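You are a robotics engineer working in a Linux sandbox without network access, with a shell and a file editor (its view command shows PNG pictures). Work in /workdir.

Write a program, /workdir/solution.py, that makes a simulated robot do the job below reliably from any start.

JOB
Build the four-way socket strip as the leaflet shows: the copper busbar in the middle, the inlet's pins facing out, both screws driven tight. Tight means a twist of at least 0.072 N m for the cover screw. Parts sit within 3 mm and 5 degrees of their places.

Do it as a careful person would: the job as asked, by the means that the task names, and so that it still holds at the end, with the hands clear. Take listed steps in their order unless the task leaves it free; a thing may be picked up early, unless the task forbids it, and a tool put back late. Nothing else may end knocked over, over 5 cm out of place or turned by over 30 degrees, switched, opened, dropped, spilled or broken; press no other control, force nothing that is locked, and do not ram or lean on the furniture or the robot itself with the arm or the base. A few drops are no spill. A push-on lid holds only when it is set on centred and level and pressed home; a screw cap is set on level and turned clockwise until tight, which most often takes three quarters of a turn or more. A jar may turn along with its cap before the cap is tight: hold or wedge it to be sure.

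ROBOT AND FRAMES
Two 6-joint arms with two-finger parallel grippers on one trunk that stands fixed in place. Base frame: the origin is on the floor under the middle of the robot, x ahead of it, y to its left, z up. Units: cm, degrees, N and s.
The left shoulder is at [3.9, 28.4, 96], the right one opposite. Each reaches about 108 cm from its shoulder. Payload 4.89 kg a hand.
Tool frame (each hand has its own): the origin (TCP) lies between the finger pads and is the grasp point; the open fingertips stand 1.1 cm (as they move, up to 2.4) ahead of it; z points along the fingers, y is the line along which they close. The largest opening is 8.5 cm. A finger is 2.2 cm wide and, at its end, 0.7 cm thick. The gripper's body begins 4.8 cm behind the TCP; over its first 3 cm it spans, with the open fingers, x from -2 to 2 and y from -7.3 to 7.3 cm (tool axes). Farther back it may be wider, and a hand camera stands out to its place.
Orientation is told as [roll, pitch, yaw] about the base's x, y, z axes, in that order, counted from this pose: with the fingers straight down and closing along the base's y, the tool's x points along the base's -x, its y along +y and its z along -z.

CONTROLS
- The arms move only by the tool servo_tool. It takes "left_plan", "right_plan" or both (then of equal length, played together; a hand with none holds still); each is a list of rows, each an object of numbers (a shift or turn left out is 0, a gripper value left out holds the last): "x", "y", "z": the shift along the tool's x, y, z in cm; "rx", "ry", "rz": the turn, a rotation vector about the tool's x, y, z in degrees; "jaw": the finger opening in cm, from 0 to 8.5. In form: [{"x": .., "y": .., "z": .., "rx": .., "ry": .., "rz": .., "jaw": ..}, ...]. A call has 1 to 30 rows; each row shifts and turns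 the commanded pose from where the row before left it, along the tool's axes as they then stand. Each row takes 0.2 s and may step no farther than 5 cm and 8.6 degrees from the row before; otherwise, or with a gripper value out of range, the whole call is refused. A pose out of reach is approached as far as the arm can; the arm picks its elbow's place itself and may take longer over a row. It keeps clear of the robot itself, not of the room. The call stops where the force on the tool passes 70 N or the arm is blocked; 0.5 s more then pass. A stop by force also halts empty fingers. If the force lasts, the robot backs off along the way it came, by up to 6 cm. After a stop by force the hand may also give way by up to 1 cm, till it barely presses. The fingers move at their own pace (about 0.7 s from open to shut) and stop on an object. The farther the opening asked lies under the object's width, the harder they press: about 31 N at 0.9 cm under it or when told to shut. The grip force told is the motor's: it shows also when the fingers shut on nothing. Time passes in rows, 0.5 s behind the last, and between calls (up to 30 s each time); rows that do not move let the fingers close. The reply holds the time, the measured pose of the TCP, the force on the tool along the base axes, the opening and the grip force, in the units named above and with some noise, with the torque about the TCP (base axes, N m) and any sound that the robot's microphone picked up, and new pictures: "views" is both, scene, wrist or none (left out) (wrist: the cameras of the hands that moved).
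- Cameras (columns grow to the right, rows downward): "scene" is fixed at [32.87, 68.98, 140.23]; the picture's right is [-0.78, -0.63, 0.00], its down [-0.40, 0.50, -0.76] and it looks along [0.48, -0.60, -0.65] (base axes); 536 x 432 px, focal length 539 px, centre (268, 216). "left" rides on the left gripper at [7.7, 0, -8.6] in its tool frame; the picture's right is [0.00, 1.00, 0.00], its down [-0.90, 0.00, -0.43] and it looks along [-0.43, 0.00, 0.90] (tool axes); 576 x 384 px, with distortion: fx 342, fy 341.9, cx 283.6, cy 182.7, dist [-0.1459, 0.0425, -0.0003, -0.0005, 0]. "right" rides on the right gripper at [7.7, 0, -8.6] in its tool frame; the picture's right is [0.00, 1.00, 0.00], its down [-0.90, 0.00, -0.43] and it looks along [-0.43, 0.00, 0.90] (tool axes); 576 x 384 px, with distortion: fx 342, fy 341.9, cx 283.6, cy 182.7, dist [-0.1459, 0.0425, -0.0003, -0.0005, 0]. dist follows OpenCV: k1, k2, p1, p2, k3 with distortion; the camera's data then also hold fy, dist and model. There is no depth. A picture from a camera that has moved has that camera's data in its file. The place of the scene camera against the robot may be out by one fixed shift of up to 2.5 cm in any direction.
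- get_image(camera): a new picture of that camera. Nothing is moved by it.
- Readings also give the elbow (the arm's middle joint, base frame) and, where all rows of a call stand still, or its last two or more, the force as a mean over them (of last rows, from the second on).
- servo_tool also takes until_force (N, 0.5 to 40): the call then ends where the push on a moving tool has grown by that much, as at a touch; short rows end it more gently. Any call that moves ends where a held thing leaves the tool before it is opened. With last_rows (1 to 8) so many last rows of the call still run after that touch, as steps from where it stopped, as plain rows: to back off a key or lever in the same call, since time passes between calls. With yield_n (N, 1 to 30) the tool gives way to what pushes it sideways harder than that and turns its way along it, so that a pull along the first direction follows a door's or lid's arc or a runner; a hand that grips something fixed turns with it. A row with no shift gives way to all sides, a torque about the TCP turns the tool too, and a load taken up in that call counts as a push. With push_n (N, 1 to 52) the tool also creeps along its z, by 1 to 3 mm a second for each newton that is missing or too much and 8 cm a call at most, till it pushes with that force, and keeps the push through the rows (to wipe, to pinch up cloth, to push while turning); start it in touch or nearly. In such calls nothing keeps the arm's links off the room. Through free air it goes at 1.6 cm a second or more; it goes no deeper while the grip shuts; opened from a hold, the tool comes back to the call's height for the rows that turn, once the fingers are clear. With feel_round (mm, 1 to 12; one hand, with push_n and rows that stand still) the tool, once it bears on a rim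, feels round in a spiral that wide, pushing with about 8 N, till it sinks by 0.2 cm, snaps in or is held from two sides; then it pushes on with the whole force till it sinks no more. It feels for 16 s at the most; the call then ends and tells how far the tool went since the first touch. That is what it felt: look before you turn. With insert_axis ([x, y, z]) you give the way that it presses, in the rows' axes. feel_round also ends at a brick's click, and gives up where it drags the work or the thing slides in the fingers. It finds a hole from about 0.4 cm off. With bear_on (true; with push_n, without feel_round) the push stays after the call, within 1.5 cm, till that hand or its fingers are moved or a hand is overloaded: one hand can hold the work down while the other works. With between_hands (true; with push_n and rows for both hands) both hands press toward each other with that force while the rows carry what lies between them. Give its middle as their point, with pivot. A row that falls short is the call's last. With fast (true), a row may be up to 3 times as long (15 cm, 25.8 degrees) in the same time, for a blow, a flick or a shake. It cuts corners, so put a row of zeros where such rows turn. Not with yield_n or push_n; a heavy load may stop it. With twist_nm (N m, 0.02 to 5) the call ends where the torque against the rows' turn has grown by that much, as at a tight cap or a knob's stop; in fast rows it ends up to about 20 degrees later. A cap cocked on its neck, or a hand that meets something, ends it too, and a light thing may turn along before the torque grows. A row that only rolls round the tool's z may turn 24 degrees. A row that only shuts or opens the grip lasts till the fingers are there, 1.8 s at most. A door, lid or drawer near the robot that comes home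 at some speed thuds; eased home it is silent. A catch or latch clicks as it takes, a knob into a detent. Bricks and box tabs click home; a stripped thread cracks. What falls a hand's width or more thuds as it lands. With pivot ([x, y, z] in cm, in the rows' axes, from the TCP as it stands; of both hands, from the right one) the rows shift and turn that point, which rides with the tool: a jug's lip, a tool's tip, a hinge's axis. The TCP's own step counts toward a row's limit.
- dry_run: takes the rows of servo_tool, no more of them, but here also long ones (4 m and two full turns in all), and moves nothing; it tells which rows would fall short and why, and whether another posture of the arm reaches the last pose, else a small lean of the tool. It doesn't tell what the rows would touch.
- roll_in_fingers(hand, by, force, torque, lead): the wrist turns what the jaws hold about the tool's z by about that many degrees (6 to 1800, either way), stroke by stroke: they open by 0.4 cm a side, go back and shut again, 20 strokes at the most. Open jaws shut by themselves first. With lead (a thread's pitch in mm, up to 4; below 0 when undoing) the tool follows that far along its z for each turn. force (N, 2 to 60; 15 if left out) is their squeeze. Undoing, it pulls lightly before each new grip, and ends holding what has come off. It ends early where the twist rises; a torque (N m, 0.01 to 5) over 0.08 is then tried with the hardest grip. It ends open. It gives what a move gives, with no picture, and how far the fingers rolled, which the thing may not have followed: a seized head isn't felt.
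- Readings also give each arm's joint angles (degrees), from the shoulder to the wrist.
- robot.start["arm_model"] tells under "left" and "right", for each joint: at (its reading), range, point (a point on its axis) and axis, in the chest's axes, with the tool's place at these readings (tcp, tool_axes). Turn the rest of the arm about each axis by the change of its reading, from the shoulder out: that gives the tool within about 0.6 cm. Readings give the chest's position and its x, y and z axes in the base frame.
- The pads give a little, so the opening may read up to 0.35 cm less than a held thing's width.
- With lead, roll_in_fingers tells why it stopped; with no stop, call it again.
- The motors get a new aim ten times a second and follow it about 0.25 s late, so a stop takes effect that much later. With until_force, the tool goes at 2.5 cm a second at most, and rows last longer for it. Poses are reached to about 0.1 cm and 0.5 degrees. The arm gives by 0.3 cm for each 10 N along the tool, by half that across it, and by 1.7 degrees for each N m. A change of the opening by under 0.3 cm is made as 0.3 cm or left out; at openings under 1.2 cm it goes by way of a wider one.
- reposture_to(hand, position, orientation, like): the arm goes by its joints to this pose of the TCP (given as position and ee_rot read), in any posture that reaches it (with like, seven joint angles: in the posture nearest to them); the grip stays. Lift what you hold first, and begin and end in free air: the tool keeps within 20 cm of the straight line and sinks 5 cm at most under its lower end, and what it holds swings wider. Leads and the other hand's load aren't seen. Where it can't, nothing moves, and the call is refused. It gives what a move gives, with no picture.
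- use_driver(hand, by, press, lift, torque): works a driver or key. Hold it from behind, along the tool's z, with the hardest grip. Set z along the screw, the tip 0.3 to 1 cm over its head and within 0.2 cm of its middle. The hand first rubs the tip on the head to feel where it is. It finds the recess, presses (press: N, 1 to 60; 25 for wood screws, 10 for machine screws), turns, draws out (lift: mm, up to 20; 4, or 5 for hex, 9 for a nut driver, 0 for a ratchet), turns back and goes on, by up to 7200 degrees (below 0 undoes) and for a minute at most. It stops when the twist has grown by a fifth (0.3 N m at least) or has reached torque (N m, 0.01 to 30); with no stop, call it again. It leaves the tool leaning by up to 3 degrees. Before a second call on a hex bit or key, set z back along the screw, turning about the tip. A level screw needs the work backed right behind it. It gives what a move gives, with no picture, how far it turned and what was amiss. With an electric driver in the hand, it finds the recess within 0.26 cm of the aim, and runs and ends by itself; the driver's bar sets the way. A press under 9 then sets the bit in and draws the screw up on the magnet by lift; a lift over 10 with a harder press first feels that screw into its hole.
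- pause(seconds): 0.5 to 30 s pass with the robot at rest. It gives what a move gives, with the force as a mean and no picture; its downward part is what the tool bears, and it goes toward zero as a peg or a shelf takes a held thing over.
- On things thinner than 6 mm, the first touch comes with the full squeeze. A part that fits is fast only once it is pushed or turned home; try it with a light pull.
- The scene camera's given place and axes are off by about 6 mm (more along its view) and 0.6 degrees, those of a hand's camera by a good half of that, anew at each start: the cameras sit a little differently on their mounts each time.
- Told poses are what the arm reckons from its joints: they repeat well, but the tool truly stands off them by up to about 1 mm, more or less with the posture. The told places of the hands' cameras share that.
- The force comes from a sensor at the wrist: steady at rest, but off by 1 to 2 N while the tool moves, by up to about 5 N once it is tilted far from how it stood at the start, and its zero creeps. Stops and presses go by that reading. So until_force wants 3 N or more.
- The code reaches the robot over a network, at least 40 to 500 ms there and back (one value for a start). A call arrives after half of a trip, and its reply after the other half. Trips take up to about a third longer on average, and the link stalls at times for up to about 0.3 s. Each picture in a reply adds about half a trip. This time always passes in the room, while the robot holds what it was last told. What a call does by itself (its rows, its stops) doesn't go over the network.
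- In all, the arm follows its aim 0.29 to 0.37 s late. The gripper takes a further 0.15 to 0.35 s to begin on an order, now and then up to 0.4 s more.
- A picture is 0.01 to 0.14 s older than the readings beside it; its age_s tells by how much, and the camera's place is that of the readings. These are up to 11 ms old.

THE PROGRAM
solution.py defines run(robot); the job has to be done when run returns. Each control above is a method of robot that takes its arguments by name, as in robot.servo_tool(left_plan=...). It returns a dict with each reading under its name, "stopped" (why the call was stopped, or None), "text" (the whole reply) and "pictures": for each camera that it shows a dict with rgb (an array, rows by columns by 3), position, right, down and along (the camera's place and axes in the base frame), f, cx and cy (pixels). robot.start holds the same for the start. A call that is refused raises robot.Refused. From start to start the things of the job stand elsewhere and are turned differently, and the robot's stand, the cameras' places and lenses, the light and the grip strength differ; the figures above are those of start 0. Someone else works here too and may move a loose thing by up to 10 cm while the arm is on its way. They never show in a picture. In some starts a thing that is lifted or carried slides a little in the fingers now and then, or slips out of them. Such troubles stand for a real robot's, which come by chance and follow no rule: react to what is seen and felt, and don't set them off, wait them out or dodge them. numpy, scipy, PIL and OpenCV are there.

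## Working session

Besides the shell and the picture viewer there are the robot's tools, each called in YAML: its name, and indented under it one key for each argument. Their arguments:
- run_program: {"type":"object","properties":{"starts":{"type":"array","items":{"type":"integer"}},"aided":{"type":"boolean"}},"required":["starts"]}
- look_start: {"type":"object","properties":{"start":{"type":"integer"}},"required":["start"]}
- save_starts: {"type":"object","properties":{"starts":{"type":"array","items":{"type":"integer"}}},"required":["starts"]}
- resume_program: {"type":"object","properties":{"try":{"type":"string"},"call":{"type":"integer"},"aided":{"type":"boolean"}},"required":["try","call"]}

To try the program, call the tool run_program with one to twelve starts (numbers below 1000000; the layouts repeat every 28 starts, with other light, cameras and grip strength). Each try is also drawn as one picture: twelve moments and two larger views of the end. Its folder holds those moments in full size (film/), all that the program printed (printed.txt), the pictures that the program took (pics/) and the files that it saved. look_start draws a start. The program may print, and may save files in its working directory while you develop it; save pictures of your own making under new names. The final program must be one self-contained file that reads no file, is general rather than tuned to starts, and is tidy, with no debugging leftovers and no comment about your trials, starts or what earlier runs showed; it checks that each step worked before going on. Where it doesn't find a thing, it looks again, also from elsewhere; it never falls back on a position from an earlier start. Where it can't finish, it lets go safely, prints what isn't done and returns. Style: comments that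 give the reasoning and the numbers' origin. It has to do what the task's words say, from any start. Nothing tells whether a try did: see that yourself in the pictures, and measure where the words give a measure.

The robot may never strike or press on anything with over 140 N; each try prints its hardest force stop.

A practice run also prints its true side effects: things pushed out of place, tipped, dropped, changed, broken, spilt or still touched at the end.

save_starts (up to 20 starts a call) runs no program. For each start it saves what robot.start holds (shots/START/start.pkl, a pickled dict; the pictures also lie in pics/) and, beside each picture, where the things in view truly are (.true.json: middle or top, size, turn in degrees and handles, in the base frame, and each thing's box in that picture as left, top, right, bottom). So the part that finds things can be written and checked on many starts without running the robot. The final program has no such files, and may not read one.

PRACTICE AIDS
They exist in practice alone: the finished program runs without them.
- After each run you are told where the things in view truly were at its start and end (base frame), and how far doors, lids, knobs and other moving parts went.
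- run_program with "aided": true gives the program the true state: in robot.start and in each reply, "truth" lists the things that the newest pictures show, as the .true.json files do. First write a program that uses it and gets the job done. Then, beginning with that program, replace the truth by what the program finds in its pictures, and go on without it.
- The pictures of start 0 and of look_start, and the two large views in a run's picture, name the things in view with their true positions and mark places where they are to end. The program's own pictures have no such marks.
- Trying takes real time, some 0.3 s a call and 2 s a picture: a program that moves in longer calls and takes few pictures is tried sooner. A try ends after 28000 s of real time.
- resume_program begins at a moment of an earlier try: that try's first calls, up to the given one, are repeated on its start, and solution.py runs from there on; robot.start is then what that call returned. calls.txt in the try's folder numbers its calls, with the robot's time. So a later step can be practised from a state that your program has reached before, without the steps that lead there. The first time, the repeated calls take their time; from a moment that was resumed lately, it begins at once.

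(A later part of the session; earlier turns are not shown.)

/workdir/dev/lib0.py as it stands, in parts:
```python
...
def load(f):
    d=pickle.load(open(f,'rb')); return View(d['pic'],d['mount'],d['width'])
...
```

View /workdir/tmp/m228a.png

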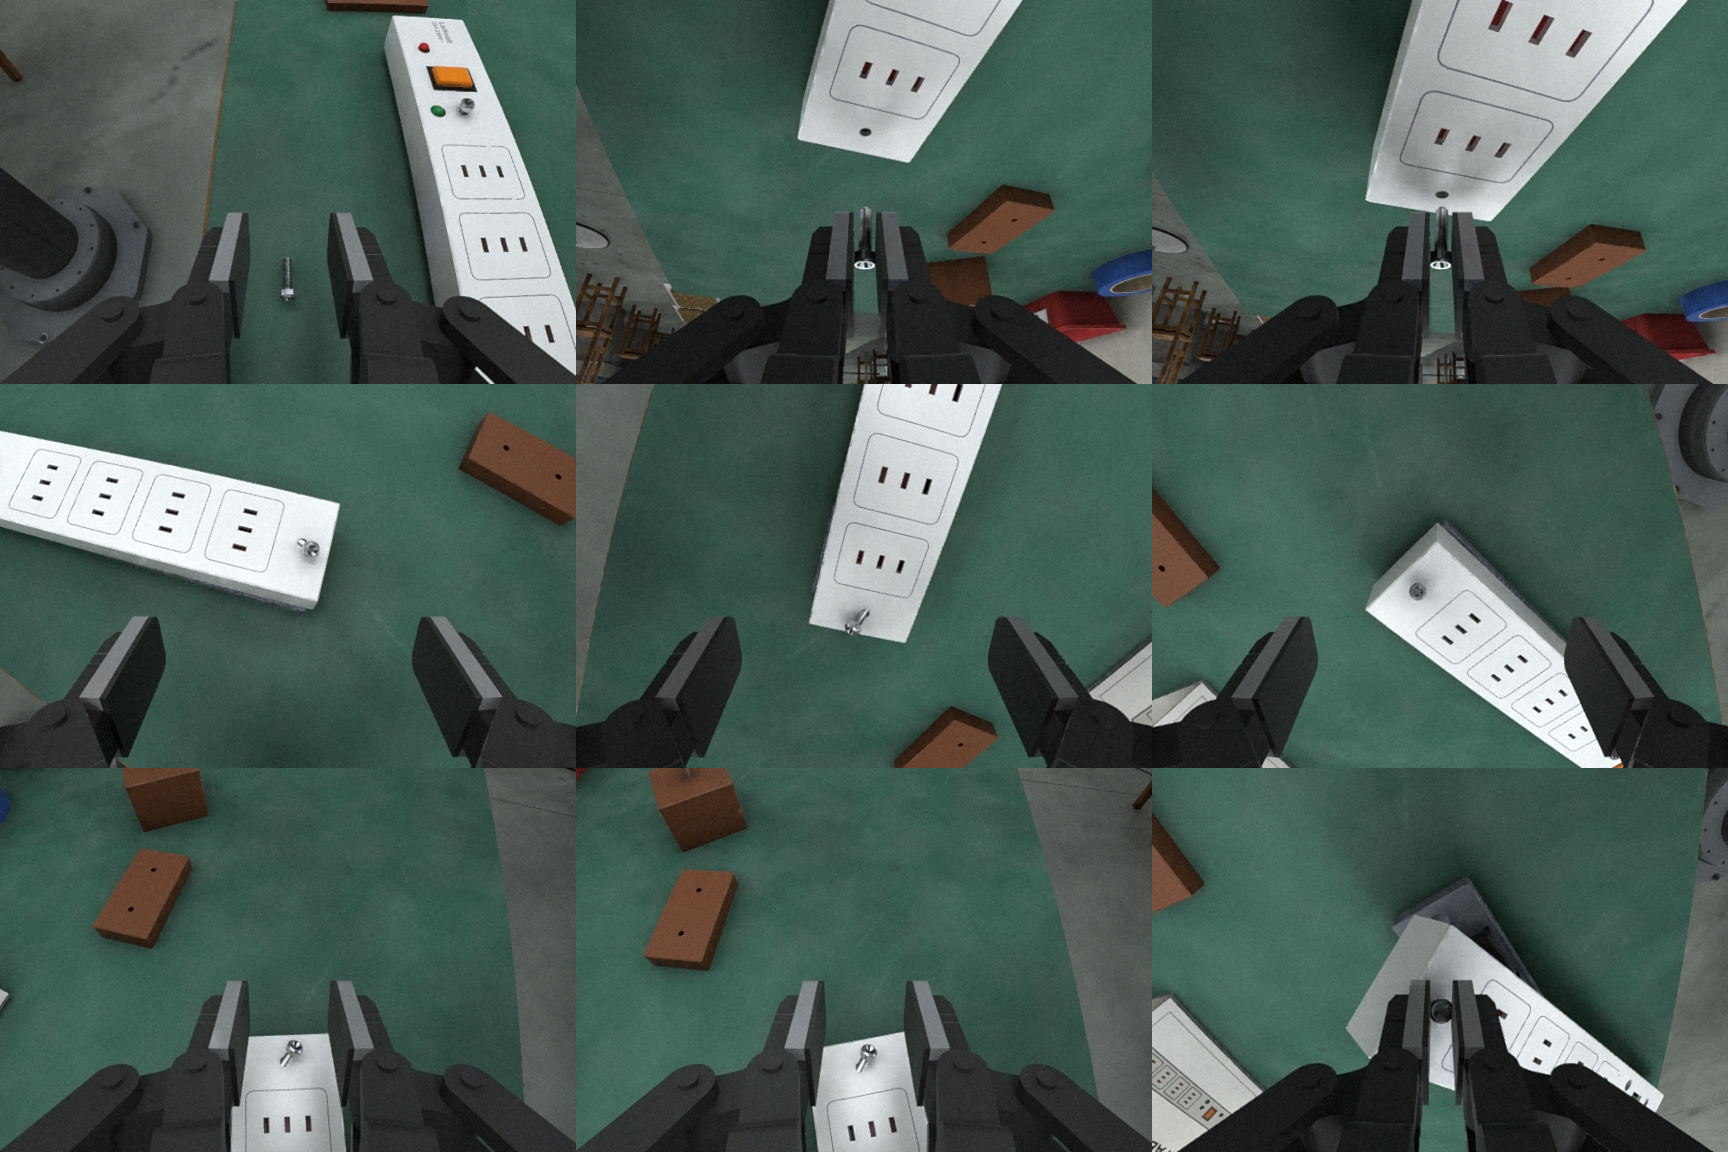

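```bash
cd /workdir && sed -n 645,700p runs/077_start228/calls.txt | cut -c1-260; head -5 runs/077_start228/calls.txt; ls runs/077_start228/film; cat dev/mkstate.py; cat dev/build.sh; cat dev/e27.py
```

```text
645 2060.7 s servo_tool
646 2062.0 s servo_tool
647 2081.0 s servo_tool
648 2084.1 s servo_tool
649 2085.4 s servo_tool
650 2088.9 s servo_tool
651 2090.2 s servo_tool
652 2093.3 s servo_tool
653 2094.8 s servo_tool
654 2098.3 s servo_tool
655 2099.7 s servo_tool
656 2104.0 s servo_tool
657 2106.9 s servo_tool
658 2108.2 s servo_tool
659 2111.7 s servo_tool
660 2113.0 s servo_tool
661 2116.2 s servo_tool
662 2117.7 s servo_tool
663 2121.2 s servo_tool
664 2122.5 s servo_tool
665 2144.9 s servo_tool
666 2147.3 s servo_tool
667 2148.7 s servo_tool
668 2152.2 s servo_tool
669 2153.5 s servo_tool
670 2156.6 s servo_tool
671 2157.9 s servo_tool
672 2161.4 s servo_tool
673 2162.8 s servo_tool
674 2166.9 s servo_tool
675 2169.8 s servo_tool
676 2171.1 s servo_tool
677 2174.6 s servo_tool
678 2176.0 s servo_tool
679 2179.1 s servo_tool
680 2180.5 s servo_tool
681 2184.0 s servo_tool
682 2185.4 s servo_tool
683 2206.4 s servo_tool
684 2209.7 s servo_tool
685 2211.1 s servo_tool
686 2214.7 s servo_tool
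687 2216.0 s servo_tool
688 2219.2 s servo_tool
689 2220.5 s servo_tool
690 2224.0 s servo_tool
691 2225.4 s servo_tool
692 2229.9 s servo_tool
693 2232.6 s servo_tool
694 2233.9 s servo_tool
695 2237.4 s servo_tool
696 2238.8 s servo_tool
697 2241.8 s servo_tool
698 2243.2 s servo_tool
699 2246.8 s servo_tool
700 2248.1 s servo_tool
1 2.4 s servo_tool
2 5.7 s servo_tool
3 7.0 s servo_tool
4 10.5 s servo_tool
5 11.8 s servo_tool
00_0s.png
01_84s.png
02_121s.png
03_248s.png
04_407s.png
05_638s.png
06_888s.png
07_1222s.png
08_1507s.png
09_1861s.png
10_2206s.png
11_2728s.png
exec(open('/workdir/dev/k26.py').read().split("if __name__")[0])
def dump(s,R,w,n):
    T=w.bench.stock; idx=lambda h: h.name if isinstance(h,Hand) else T.index(h) if h else None
    pickle.dump(dict(things=[(t.kind.name,t.local,idx(t.holder),t.lost,True) for t in T],on_mat=np.packbits(w.bench.on_mat),clutter=w.bench.clutter[::5,::5].copy(),
      hands=[(R.H[h.name].mount,h.pads,h.pose,h.opening) for h in w.hands],home=[None]*len(T),dh='right',S=dict(t=0,pic=0,call=1)),open(f'/workdir/runs/067_start{s}/state{n}.pkl','wb'))
R,w=world(201)
for sc,x in zip(w.bench.all(SCREW),SCREW_HOLES): sc.put(w.base.pose@pose((x,0,STRIP_TOP-SCREW_ENTRY)),w.base)
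dump(201,R,w,20)
R,w=world(208); a,b=w.bench.all(SCREW)
if a.middle[0]<90: a.local,b.local=b.local,a.local
a.put(w.base.pose@pose((SCREW_HOLES[0],0,STRIP_TOP-SCREW_ENTRY)),w.base); dump(208,R,w,19)
#!/bin/bash
# dev/build.sh [run step]: builds solution.py with dev logging; with arguments, for resuming at that step
cd /workdir; cat src/*.py dev/devtail.py > solution.py
if [ -n "$1" ]; then sed -i "s/^RESUME = None/RESUME = ('$1', $2)/" solution.py; grep "=== step $2\$" runs/$1/log.txt; fi
if [ -n "$3" ]; then sed -i "s/^STOP = 99/STOP = $3/" solution.py; fi
if [ -n "$SKIP" ]; then sed -i "s/^SKIP = ()/SKIP = $SKIP/" solution.py; fi
if [ -n "$EXP" ]; then sed -i "/^#EXP/r $EXP" solution.py; fi
python3 -m py_compile solution.py; date
_ld=_load
def _load(w,f):
    _ld(w,f)
    r=w.robot.pause(seconds=.5)
    for h in w.hands: h.note(r)
_hn2 = Hand.note; _LAST = {}
def _hnote2(self, r):
    for t in r.get('truth') or ():
        if 'shutter' in t['name']:
            k = (tuple(np.round(t['centre'])), round(t['tilt'] / 10))
            if k not in _LAST: _LAST[k] = 1; _note(None, 'TRUE shutter', t['centre'], 'tilt', t['tilt'])
    return _hn2(self, r)
Hand.note = _hnote2
_ld2 = _load
def _load(w, f):
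    _ld2(w, f)
    sh = w.bench.all(SHUTTER)[0]; h = w.hands[1]; sh.first_taken_at = sh.pose
    sh.put(h.pose @ FINGERS_DOWN @ pose((0, 0, -2.77)), h)
    w.free_hands(); w.find_lost()
```

```bash
cd /workdir && python3 - <<'E'
import os,json
P='/workdir/runs/077_start228/'
L=[l.split() for l in open(P+'calls.txt')]
t=[float(l[1]) for l in L]
print(' '.join(f"{i+1}:{t[i]-t[i-1]:.1f}" for i in range(505,640)))
for f in sorted(os.listdir(P+'pics')):
    if f.endswith('.json') and 560<=int(f[:3])<=660:
        d=json.load(open(P+'pics/'+f)); print(f,[round(x,1) for x in d['position']],[round(x,2) for x in d['along']])
E
grep -n -B12 -A6 "on thread" runs/071_start208/log.txt | cut -c1-200 | head -60
```

```text
506:1.4 507:6.0 508:1.4 509:2.1 510:2.7 511:3.8 512:1.9 513:2.8 514:6.9 515:1.3 516:2.2 517:2.9 518:1.4 519:2.7 520:2.6 521:2.3 522:4.0 523:2.6 524:2.9 525:2.6 526:5.2 527:4.3 528:1.9 529:1.7 530:3.2 531:2.6 532:1.4 533:5.5 534:1.4 535:5.5 536:1.4 537:3.6 538:2.2 539:1.3 540:5.6 541:1.3 542:5.6 543:1.3 544:6.7 545:3.2 546:1.3 547:3.5 548:1.3 549:3.2 550:1.3 551:3.5 552:1.4 553:4.3 554:2.9 555:1.4 556:3.5 557:1.4 558:3.1 559:1.4 560:3.5 561:1.3 562:21.0 563:1.4 564:5.5 565:1.4 566:5.5 567:1.4 568:4.7 569:1.4 570:5.5 571:1.4 572:5.5 573:1.3 574:8.9 575:1.3 576:2.1 577:2.7 578:4.2 579:2.3 580:2.8 581:4.0 582:2.8 583:3.7 584:1.7 585:3.2 586:3.4 587:1.3 588:2.0 589:3.0 590:3.7 591:1.9 592:2.6 593:4.8 594:1.3 595:2.1 596:3.0 597:1.4 598:2.8 599:2.4 600:3.2 601:2.5 602:2.9 603:2.6 604:5.2 605:4.4 606:2.1 607:1.4 608:2.7 609:1.6 610:4.3 611:1.4 612:4.9 613:1.4 614:5.5 615:1.3 616:7.3 617:1.3 618:2.3 619:1.4 620:2.0 621:2.8 622:2.6 623:1.9 624:2.6 625:3.6 626:1.3 627:3.2 628:1.3 629:7.6 630:3.8 631:2.9 632:3.9 633:1.7 634:3.2 635:4.5 636:1.4 637:7.3 638:1.4 639:5.2 640:1.4
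561_right.json [81.4, -12.6, 98.0] [-0.38, -0.21, -0.9]
563_right.json [68.2, -46.6, 94.5] [-0.39, 0.3, -0.87]
570_right.json [72.0, -24.3, 89.0] [0.01, 0.82, -0.58]
573_right.json [71.6, -24.4, 85.6] [0.04, 0.82, -0.57]
588_right.json [71.9, -20.2, 95.4] [0.01, 0.43, -0.9]
590_right.json [64.8, -7.2, 95.5] [0.37, -0.21, -0.91]
592_right.json [74.1, -10.6, 97.3] [-0.08, -0.05, -1.0]
595_right.json [74.5, -10.4, 97.4] [-0.09, -0.05, -0.99]
597_right.json [69.9, -10.2, 97.3] [0.09, -0.04, -1.0]
599_right.json [72.0, -14.1, 97.4] [-0.0, 0.09, -1.0]
602_left.json [53.3, 36.0, 112.6] [0.43, -0.0, -0.9]
604_left.json [53.4, 10.1, 112.5] [0.43, 0.0, -0.9]
606_left.json [72.4, 10.0, 111.7] [0.52, 0.0, -0.85]
608_left.json [72.5, 36.0, 111.8] [0.52, 0.0, -0.85]
611_right.json [53.3, -44.2, 112.6] [0.43, -0.0, -0.9]
613_right.json [53.4, -16.1, 112.7] [0.43, -0.0, -0.9]
615_right.json [72.5, -16.1, 111.8] [0.52, -0.0, -0.85]
618_right.json [72.4, -44.0, 111.8] [0.52, -0.0, -0.85]
620_right.json [77.3, -20.7, 95.0] [-0.22, 0.37, -0.9]
622_right.json [61.7, -11.4, 95.1] [0.43, 0.0, -0.9]
624_right.json [77.6, -2.6, 95.1] [-0.22, -0.37, -0.9]
626_right.json [76.8, -4.3, 94.5] [-0.22, -0.37, -0.9]
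628_right.json [63.6, -11.6, 94.5] [0.44, 0.0, -0.9]
630_right.json [76.5, -19.3, 94.5] [-0.22, 0.37, -0.9]
632_right.json [74.0, -38.0, 92.1] [0.33, -0.27, -0.9]
645_right.json [61.0, -26.0, 94.5] [-0.0, 0.49, -0.87]
652_right.json [68.2, -20.7, 89.0] [0.24, -0.78, -0.58]
655_right.json [68.3, -20.5, 85.6] [0.23, -0.78, -0.58]
14-1555s c33 p4 held screw 0.76 [0.00 -0.03 -0.00 | -0.0 0.0 1.2]
15-1555s c33 p4 confirm base 0.80 [-0.09 0.08 0.00 | 0.0 -0.0 -0.0] 0.80 0.80
16-1559s c36 p5 held screw 0.73 [0.00 0.02 0.01 | -0.0 0.0 -1.4]
17-1559s c36 p5 confirm base 0.70 [-0.02 0.05 0.00 | 0.0 0.0 -0.1] 0.70 0.70
18-1565s c39 p5 settled [0.01 -0.01 0.03 | 0.3 0.2 -0.0]
19-1569s c40 p5 touch gap 0.62 [-0.32 0.01 -0.54 | 0.2 0.2 -0.0] [-2.3, -1.1, 2.6]
20-1573s c42 p5 peck [1.4, 0.0] [0.11, -0.02, 0.93]
21-1578s c44 p5 peck [-1.4, -0.0] [-0.13, -0.05, 0.64]
22-1582s c46 p5 peck [0.7, 1.21] [0.06, 0.18, 0.97]
23-1587s c48 p5 peck [0.7, -1.21] [0.13, -0.16, 0.94]
24-1594s c50 p5 peck [-0.7, -1.21] [-0.08, -0.14, -0.2]
25-1598s c51 p5 swung 0.71 0.15 [-3.5, 1.4, 7.8]
26:1599s c52 p5 on thread 0.15 [-1.5, -0.1, 2.6]
27-1618s c60 p8 confirm base 0.73 [0.19 0.11 0.00 | -0.0 -0.0 -0.1] 0.73 0.73
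28-1618s c60 p8 head [0.12, -0.0, 0.52] 0.74
29-1618s c60 p8 === step 20
30-1633s c66 p11 confirm base 0.78 [-0.01 -0.05 0.00 | -0.0 0.0 0.1] 0.78 0.78
31-1633s c66 p11 cover gap 0.83 [0.01 -0.01 0.06 | -0.1 0.1 0.0] [0.09, 0.05, 0.04, 0.08]
```

```bash
cd /workdir && cat runs/077_start221/printed.txt; wc -l runs/077_start221/calls.txt; python3 - <<'E'
import os,json
P='/workdir/runs/077_start221/'
for f in sorted(os.listdir(P+'pics')):
    if f.endswith('.json') and 330<=int(f[:3])<=520:
        d=json.load(open(P+'pics/'+f)); p=d['position']; a=d['along']; s=(74-p[2])/a[2]
        print(f[:-5],[round(p[i]+s*a[i]) for i in (0,1)],round(p[2]),end=' | ')
E
cat src/60_bench*
```

```text
Setback in fitting the inlet: the inlet is no longer where it was
Setback in fitting the inlet: the inlet is not in the jaws as it should be
Setback in fitting the inlet: the inlet is nowhere to be seen
Setback in fitting the inlet: the inlet is nowhere to be seen
Setback in fitting the inlet: the inlet is nowhere to be seen
Giving up, since the inlet is nowhere to be seen. Not done: fitting the inlet, fitting the rocker, fitting the cover, setting a screw in, setting a screw in, closing the cover, driving a screw, driving a screw, putting the screwdriver back.
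820 runs/077_start221/calls.txt
336_right [77, -10] 92 | 339_right [77, -8] 89 | 347_right [78, -10] 94 | 349_right [78, -8] 94 | 351_right [75, -9] 94 | 355_right [69, -14] 92 | 362_right [77, -14] 92 | 365_right [77, -13] 89 | 375_right [77, -15] 94 | 378_right [78, -12] 94 | 380_right [75, -13] 94 | 382_right [66, -26] 92 | 389_right [77, -19] 92 | 392_right [77, -17] 89 | 403_right [77, -19] 94 | 405_right [78, -16] 94 | 407_right [75, -17] 94 | 409_right [80, -27] 93 | 416_right [78, 6] 91 | 419_right [78, 5] 88 | 430_right [79, 5] 94 | 432_right [78, 7] 92 | 434_right [79, 6] 92 | 436_right [59, -25] 93 | 443_right [76, 6] 91 | 446_right [74, 6] 88 | 454_left [76, 5] 93 | 456_left [77, 6] 93 | 458_left [75, 7] 93 | 461_right [72, -33] 92 | 469_right [75, 0] 91 | 472_right [77, 0] 87 | 481_right [74, -1] 93 | 483_right [75, 1] 93 | 485_right [76, -1] 93 | 487_right [77, -7] 92 | 499_right [76, 5] 88 | 502_right [76, -7] 97 | 504_right [76, -6] 90 | 506_right [77, -6] 90 | 510_left [72, 36] 113 | 512_left [72, 10] 113 | 514_left [95, 10] 112 | 516_left [96, 36] 112 | 519_right [72, -44] 113 | 

# ---------------------------------------------------------------------------------------------
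# The bench and what is known to be on it
# ---------------------------------------------------------------------------------------------

BENCH_TOP = 74.0
ROOM = np.array([[40.0, 130.0], [-90.0, 90.0]])  # the part of the floor plan that is mapped
WORK_AREA = np.array([[50.0, 116.0], [-75.0, 65.0]])  # all that the arms reach of the bench, and a little more
CELL = 0.1
STRAYING = 10  # how far someone else may move a thing
STOCK = ([BASE, COVER, RACK, DRIVER_BLOCK, SCREW_BLOCK, DRIVER, COPPER, BRASS, BRASS] + 4 * [INSERT] + 4 * [SHUTTER]
         + [ROCKER, INLET, CUTOUT, SURGE_BLOCK, LENS, SCREW, SCREW])
LOADED = (BASE, DRIVER_BLOCK)  # things stand loose in these, so they are rather slid than lifted


class Thing:
    """A thing whose pose follows its holder: a hand, another thing or None. It is lost until seen."""

    def __init__(self, kind):
        self.kind, self.holder, self.local, self.lost = kind, None, np.eye(4), True
        self.first_taken_at, self.times_turned_over = None, 0
        self.missed_with = []  # tool poses at which it escaped the jaws

    def put(self, T, holder=None):
        self.holder, self.local, self.lost = holder, inverse(holder.pose) @ T if holder else T, False

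    def lose(self):
        self.put(self.pose)
        self.lost = True

    @property
    def pose(self):
        return self.holder.pose @ self.local if self.holder else self.local

    @property
    def middle(self):
        return apply(self.pose, self.kind.middle)

    @property
    def root(self):
        """The thing at the bottom of the stack that this one is part of."""
        return self.holder.root if isinstance(self.holder, Thing) else self

    def rides_on(self, holder):
        return self.holder is holder or isinstance(self.holder, Thing) and self.holder.rides_on(holder)


def cells_of(points):
    """Index of the map's cells under these points."""
    return tuple(np.clip(np.round((points[..., k] - low) / CELL).astype(int), 0, round((high - low) / CELL) - 1)
                 for k, (low, high) in enumerate(ROOM))


def round_kernel(radius, cell=CELL):
    size = 2 * round(radius / cell) + 1
    return cv2.getStructuringElement(cv2.MORPH_ELLIPSE, (size, size))


def clash(kind, T, other):
    """Would a thing of that kind at T take up the same room as the other one? Pockets don't count."""
    def inside(a, at_a, b, at_b):
        core = 0.8 * a.points[::5] + 0.2 * a.middle
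        return b.contains(apply(inverse(at_b) @ at_a, np.vstack([core, 0.5 * (core + a.middle)]))).mean() > 0.15
    pair = {kind, other.kind}
    if len(pair) == 1 and length(apply(T, kind.middle) - other.middle) < 0.6:  # thin things hardly overlap even so
        return True
    if T[2, 3] > BENCH_TOP + 0.2 and (pair & {BASE, RACK, DRIVER_BLOCK, COVER} or pair == {INSERT, SHUTTER}):
        return False
    return inside(kind, T, other.kind, other.pose) or inside(other.kind, other.pose, kind, T)


class Obstacles:
    """The height of everything on the bench, widened by margins."""

    UNDER_LINK = np.c_[np.vstack([disc(12), disc(6, corners=10), (0, 0)]), np.full(31, -6)]  # the arm is 12 cm thick

    def __init__(self, heights):
        self.heights, self.widened = heights, {}

    def clear_of(self, points, margin, gap):
        if margin not in self.widened:
            self.widened[margin] = cv2.dilate(self.heights, round_kernel(margin))
        return (points[:, 2] > self.widened[margin][cells_of(points)] + gap).all()

    def admit(self, hand, T, opening, margin, gap):
        """Is there room for the hand at T, and for its arm?"""
        return (self.clear_of(apply(T, hand_points(round(opening, 1))), margin, gap)
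                and self.clear_of((hand.links(T)[:, None] + self.UNDER_LINK).reshape(-1, 3), 0.75, 1))


class Bench:
    def __init__(self):
        self.stock = [Thing(kind) for kind in STOCK]
        self.on_mat = np.ones(np.round(np.ptp(ROOM, axis=1) / CELL).astype(int), bool)
        self.clutter = np.full(self.on_mat.shape, BENCH_TOP - 0.2, np.float32)  # fingertips may graze the mat

    @property
    def things(self):
        return [thing for thing in self.stock if not thing.root.lost]

    @property
    def lost(self):
        return [thing for thing in self.stock if thing.lost]

    def all(self, kind):
        return [thing for thing in self.stock if thing.kind is kind]

    def carried_by(self, holder):
        """The things that move with a hand or a thing, the thing itself included."""
        return [thing for thing in self.stock if thing is holder or thing.rides_on(holder)]

    def others(self, *but):
        """Kind and pose of the things, but for these and what they carry."""
        left_out = [thing for holder in but for thing in self.carried_by(holder)]
        return [(thing.kind, thing.pose) for thing in self.things if thing not in left_out]

    def shape_of(self, thing):
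        """A thing's shape together with what stands in it."""
        parts = [(part.kind, inverse(thing.pose) @ part.pose) for part in self.stock
                 if part.rides_on(thing) and part.kind is not SCREW]
        return assembled(thing.kind, tuple((kind, *np.round([*T[:3, 3], yaw_of(T)], 2)) for kind, T in parts))

    def floor(self, points):
        """The bench's height at these points, and NaN beside it."""
        return np.where(self.on_mat[cells_of(points)], BENCH_TOP, np.nan)

    def map_room(self, views):
        """Maps how far the mat goes, and what stands on it besides the known things (leaflet, bins)."""
        cell = 0.5
        grid = grid_over(ROOM, cell)
        signs = paint_signs(views, np.dstack([grid, np.full(grid.shape[:2], BENCH_TOP)]), [PAINT_NUMBER["mat"]], ())
        mat = cv2.morphologyEx(np.uint8(np.fmax.reduce(signs) > 0.5), cv2.MORPH_OPEN, round_kernel(1, cell))
        outline = cv2.fillConvexPoly(np.zeros_like(mat), cv2.convexHull(cv2.findNonZero(mat)), 1)
        known = cv2.dilate(self.heights(bare=True), round_kernel(1.5))[cells_of(grid)] > BENCH_TOP
        unknown = np.uint8((mat == 0) & ~known & (np.cumsum(outline, axis=0) > 0))
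        unknown = cv2.morphologyEx(unknown, cv2.MORPH_OPEN, round_kernel(3, cell))
        # Only a thing's foot shows where it stands. It is taken to rise from there as steeply as
        # the leaflet does, the tallest of them.
        rise = np.zeros(mat.shape, np.float32)
        for row in range(1, len(rise)):
            rise[row] = unknown[row] * np.minimum(rise[row - 1] + 3 * cell, 28)
        inner = cv2.erode(outline, round_kernel(1, cell), borderValue=0)
        size = self.on_mat.shape[::-1]
        self.on_mat = cv2.resize(inner, size, interpolation=cv2.INTER_NEAREST) > 0
        self.clutter = BENCH_TOP - 0.2 + cv2.resize(rise, size, interpolation=cv2.INTER_NEAREST)

    def heights(self, but=(), bare=False):
        """The map of the known things; unless `bare`, also of the clutter and of where lost things may be."""
        heights = np.zeros_like(self.clutter)
        prisms = [apply(T, corners) for kind, T in self.others(*but) for corners in kind.corners]
        for thing in () if bare else self.lost:
            around = (apply(thing.pose, thing.kind.hull)[:, None, :2] + disc(2 * STRAYING)).reshape(-1, 2)
            prisms.append(np.c_[around, np.full(len(around), BENCH_TOP + 4.5)])
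        for corners in sorted(prisms, key=lambda corners: corners[:, 2].max()):
            outline = np.round((corners[:, :2] - ROOM[:, 0])[:, ::-1] * 16 / CELL).astype(np.int32)
            cv2.fillConvexPoly(heights, cv2.convexHull(outline), float(corners[:, 2].max()), shift=4)
        return heights if bare else np.maximum(heights, self.clutter)

    def obstacles(self, *but):
        return Obstacles(self.heights(but))

    def room_around(self, *but):
        """For each cell, the distance to the nearest thing or to the mat's edge."""
        free = np.uint8(self.on_mat & (self.heights(but) <= BENCH_TOP))
        return cv2.distanceTransform(free, cv2.DIST_L2, 5) * CELL

    def free_places(self, thing, rest, yaws, cost, enough=3.5):
        """For each yaw the most open place for a thing, allowing for `cost` of its outline's points.

        Gives (merit, pose), best first. Room counts up to `enough`; upright fingers can use 3.5 cm.
        """
        grid, room = grid_over(WORK_AREA, 1.0), self.room_around(thing)
        half = np.ptp(apply(rest, thing.kind.hull), axis=0)[:2] / 2
        footprint = np.array([*itertools.product(*(np.linspace(-h, h, 2 + int(h)) for h in half))])
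        places = []
        for yaw in yaws:
            points = grid[:, :, None] + footprint @ flat(0, 0, 0, yaw)[:2, :2].T
            free = room[cells_of(points)].min(2)
            merit = np.where(free > 1.1, np.minimum(free, enough) - cost(points), -np.inf)
            merit -= 0.02 * length(grid - thing.middle[:2])
            if thing.kind in LOADED:
                start = apply(thing.pose, np.c_[footprint, np.zeros(len(footprint))])[:, :2]
                way = [room[cells_of(start + share * (points - start))].min(2) for share in np.arange(0.2, 1, 0.2)]
                merit -= 4 * (np.min(way, axis=0) < 1)
            best = np.unravel_index(np.argmax(merit), merit.shape)
            if np.isfinite(merit[best]):
                places.append((merit[best], flat(*grid[best], BENCH_TOP, yaw) @ rest))
        return sorted(places, key=lambda place: -place[0])

    def review(self, views):
        """Gives up as lost what these views should show plainly but don't."""
        for thing in [thing for thing in self.things if not thing.holder]:
            shape = self.shape_of(thing)
            others = self.others(thing) + [(lost.kind, lost.pose) for lost in self.lost]  # those may be lying on it
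            near = [view for view in views
                    if length(view.camera[:3, 3] - thing.middle) < 35 and view.shows(thing.middle[None], others)[0]]
            if len(near) > 1 and fit(shape, thing.pose, near, ON_BENCH, others, 0.5)[1] < 0.15:
                thing.lose()

    def take_stock(self, views, area=WORK_AREA, least=0.27, fallen=False):
        """Seeks the lost things in these views; `fallen` ones also tipped over or on top of others.

        Large things come first, so that they are no longer mistaken for small ones.
        """
        for kind in dict.fromkeys(thing.kind for thing in self.lost):
            self._accept(kind, self._in_holder(kind, views), 0.2 if kind is DRIVER else 0.45)
            lost = [thing for thing in self.all(kind) if thing.lost]
            if lost:
                shape, others = self.shape_of(lost[0]), self.others()
                fits = search(shape, kind.rests[:None if fallen else 1], views, area, self.floor, others, len(lost) + 5)
                if fallen:  # a freer fit is always a little better, hence the handicap
                    best = [T for _, T in sorted(fits, key=lambda found: -found[0])[:3]]
                    fits += [(quality - 0.08, T) for quality, T in self._on_others(shape, lost, best, views, area)]
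                # The leaflet has long white edges and grey drawings, so more is asked of the cover and the base.
                white = PAINT_NUMBER["white"] in shape.paints
                self._accept(kind, fits, 0.6 if white else 0.45 if kind is BASE else least)

    def _on_others(self, shape, lost, guesses, views, area):
        """Fits in any pose: on or against other things, where the lost things were last, and near the guesses."""
        others, tops = self.others(), cv2.dilate(self.heights(bare=True), round_kernel(0.4))
        tops = np.where(cv2.dilate(tops, round_kernel(1.5)) > 0, np.maximum(tops, BENCH_TOP), np.nan)
        fits = search(shape, lost[0].kind.rests, views, area, lambda at: tops[cells_of(at)], others, 3, ANY_POSE)

        def refit(guess, doubt):
            T, quality = fit(shape, guess, views, ANY_POSE, others, doubt)
            return quality * judge(shape, T, views, others), T

        fits += [refit(guess, doubt) for guess in [thing.pose for thing in lost] + guesses for doubt in (0, 0.7)]
        # What leans on another thing is higher than it was guessed to be, and may take two fits to get there.
        best = sorted(fits, key=lambda found: -found[0])[:3]
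        return fits + [refit(raised(T, by), doubt) for _, T in best for by, doubt in ((0, 0), (0.5, 0.4))]

    def is_supported(self, kind, T):
        """Would it neither float nor be sunk in the bench at T?"""
        points, tops = apply(T, kind.points), cv2.dilate(self.heights(bare=True), round_kernel(0.4))
        gaps = points[:, 2] - np.maximum(tops[cells_of(points)], BENCH_TOP)
        return points[:, 2].min() > BENCH_TOP - 0.3 and gaps.min() < 0.4

    def _accept(self, kind, fits, least):
        """Gives the lost things of that kind the best of these places at which they can be."""
        # Where the jaws have shut on nothing before, it is likely a look-alike.
        misses = np.array([tool[:2, 3] for thing in self.all(kind) for tool in thing.missed_with]).reshape(-1, 2)
        fits = [(quality - min(0.08 * np.sum(length(misses - T[:2, 3]) < 4), 0.24), T) for quality, T in fits]
        for quality, T in sorted(fits, key=lambda found: -found[0]):
            thing = next((thing for thing in self.all(kind) if thing.lost), None)
            if (thing and quality > least and self.is_supported(kind, T)
                    and not any(clash(kind, T, other) for other in self.things)):
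                # A plain box has the same outline either way up, so it is taken to lie as before, or else upright.
                if kind in (SHUTTER, SURGE_BLOCK) and T[:3, 2] @ (thing.pose[:3, 2] + 0.5 * UP) < 0:
                    T = kind.upside_down(T)
                thing.put(T, self.all(DRIVER_BLOCK)[0] if kind is DRIVER and T[2, 2] > 0.9 else None)
                thing.quality = quality  # DEV

    def _in_holder(self, kind, views):
        """Fits of the screwdriver in its block, or of a busbar in the rack."""
        def tried(shape, T):
            return max((fit(shape, T, views, ON_BENCH, self.others(), doubt)[::-1] for doubt in (0, 0.6)),
                       key=lambda found: found[0])

        fits = []
        for holder in self.things:
            if kind is DRIVER and holder.kind is DRIVER_BLOCK:
                fits += [tried(DRIVER, holder.pose @ flat(0, 0, BLOCK_FLOOR, yaw)) for yaw in (0, 20, 40)]
            if kind in (COPPER, BRASS) and holder.kind is RACK:
                for groove in (holder.pose @ pose((0, y, POCKET_FLOOR)) for y in RACK_GROOVES):
                    metals = {metal: tried(metal, groove) for metal in (COPPER, BRASS)}
                    fits += [metals[kind]] * (metals[kind] is max(metals.values(), key=lambda found: found[0]))
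        return fits
```

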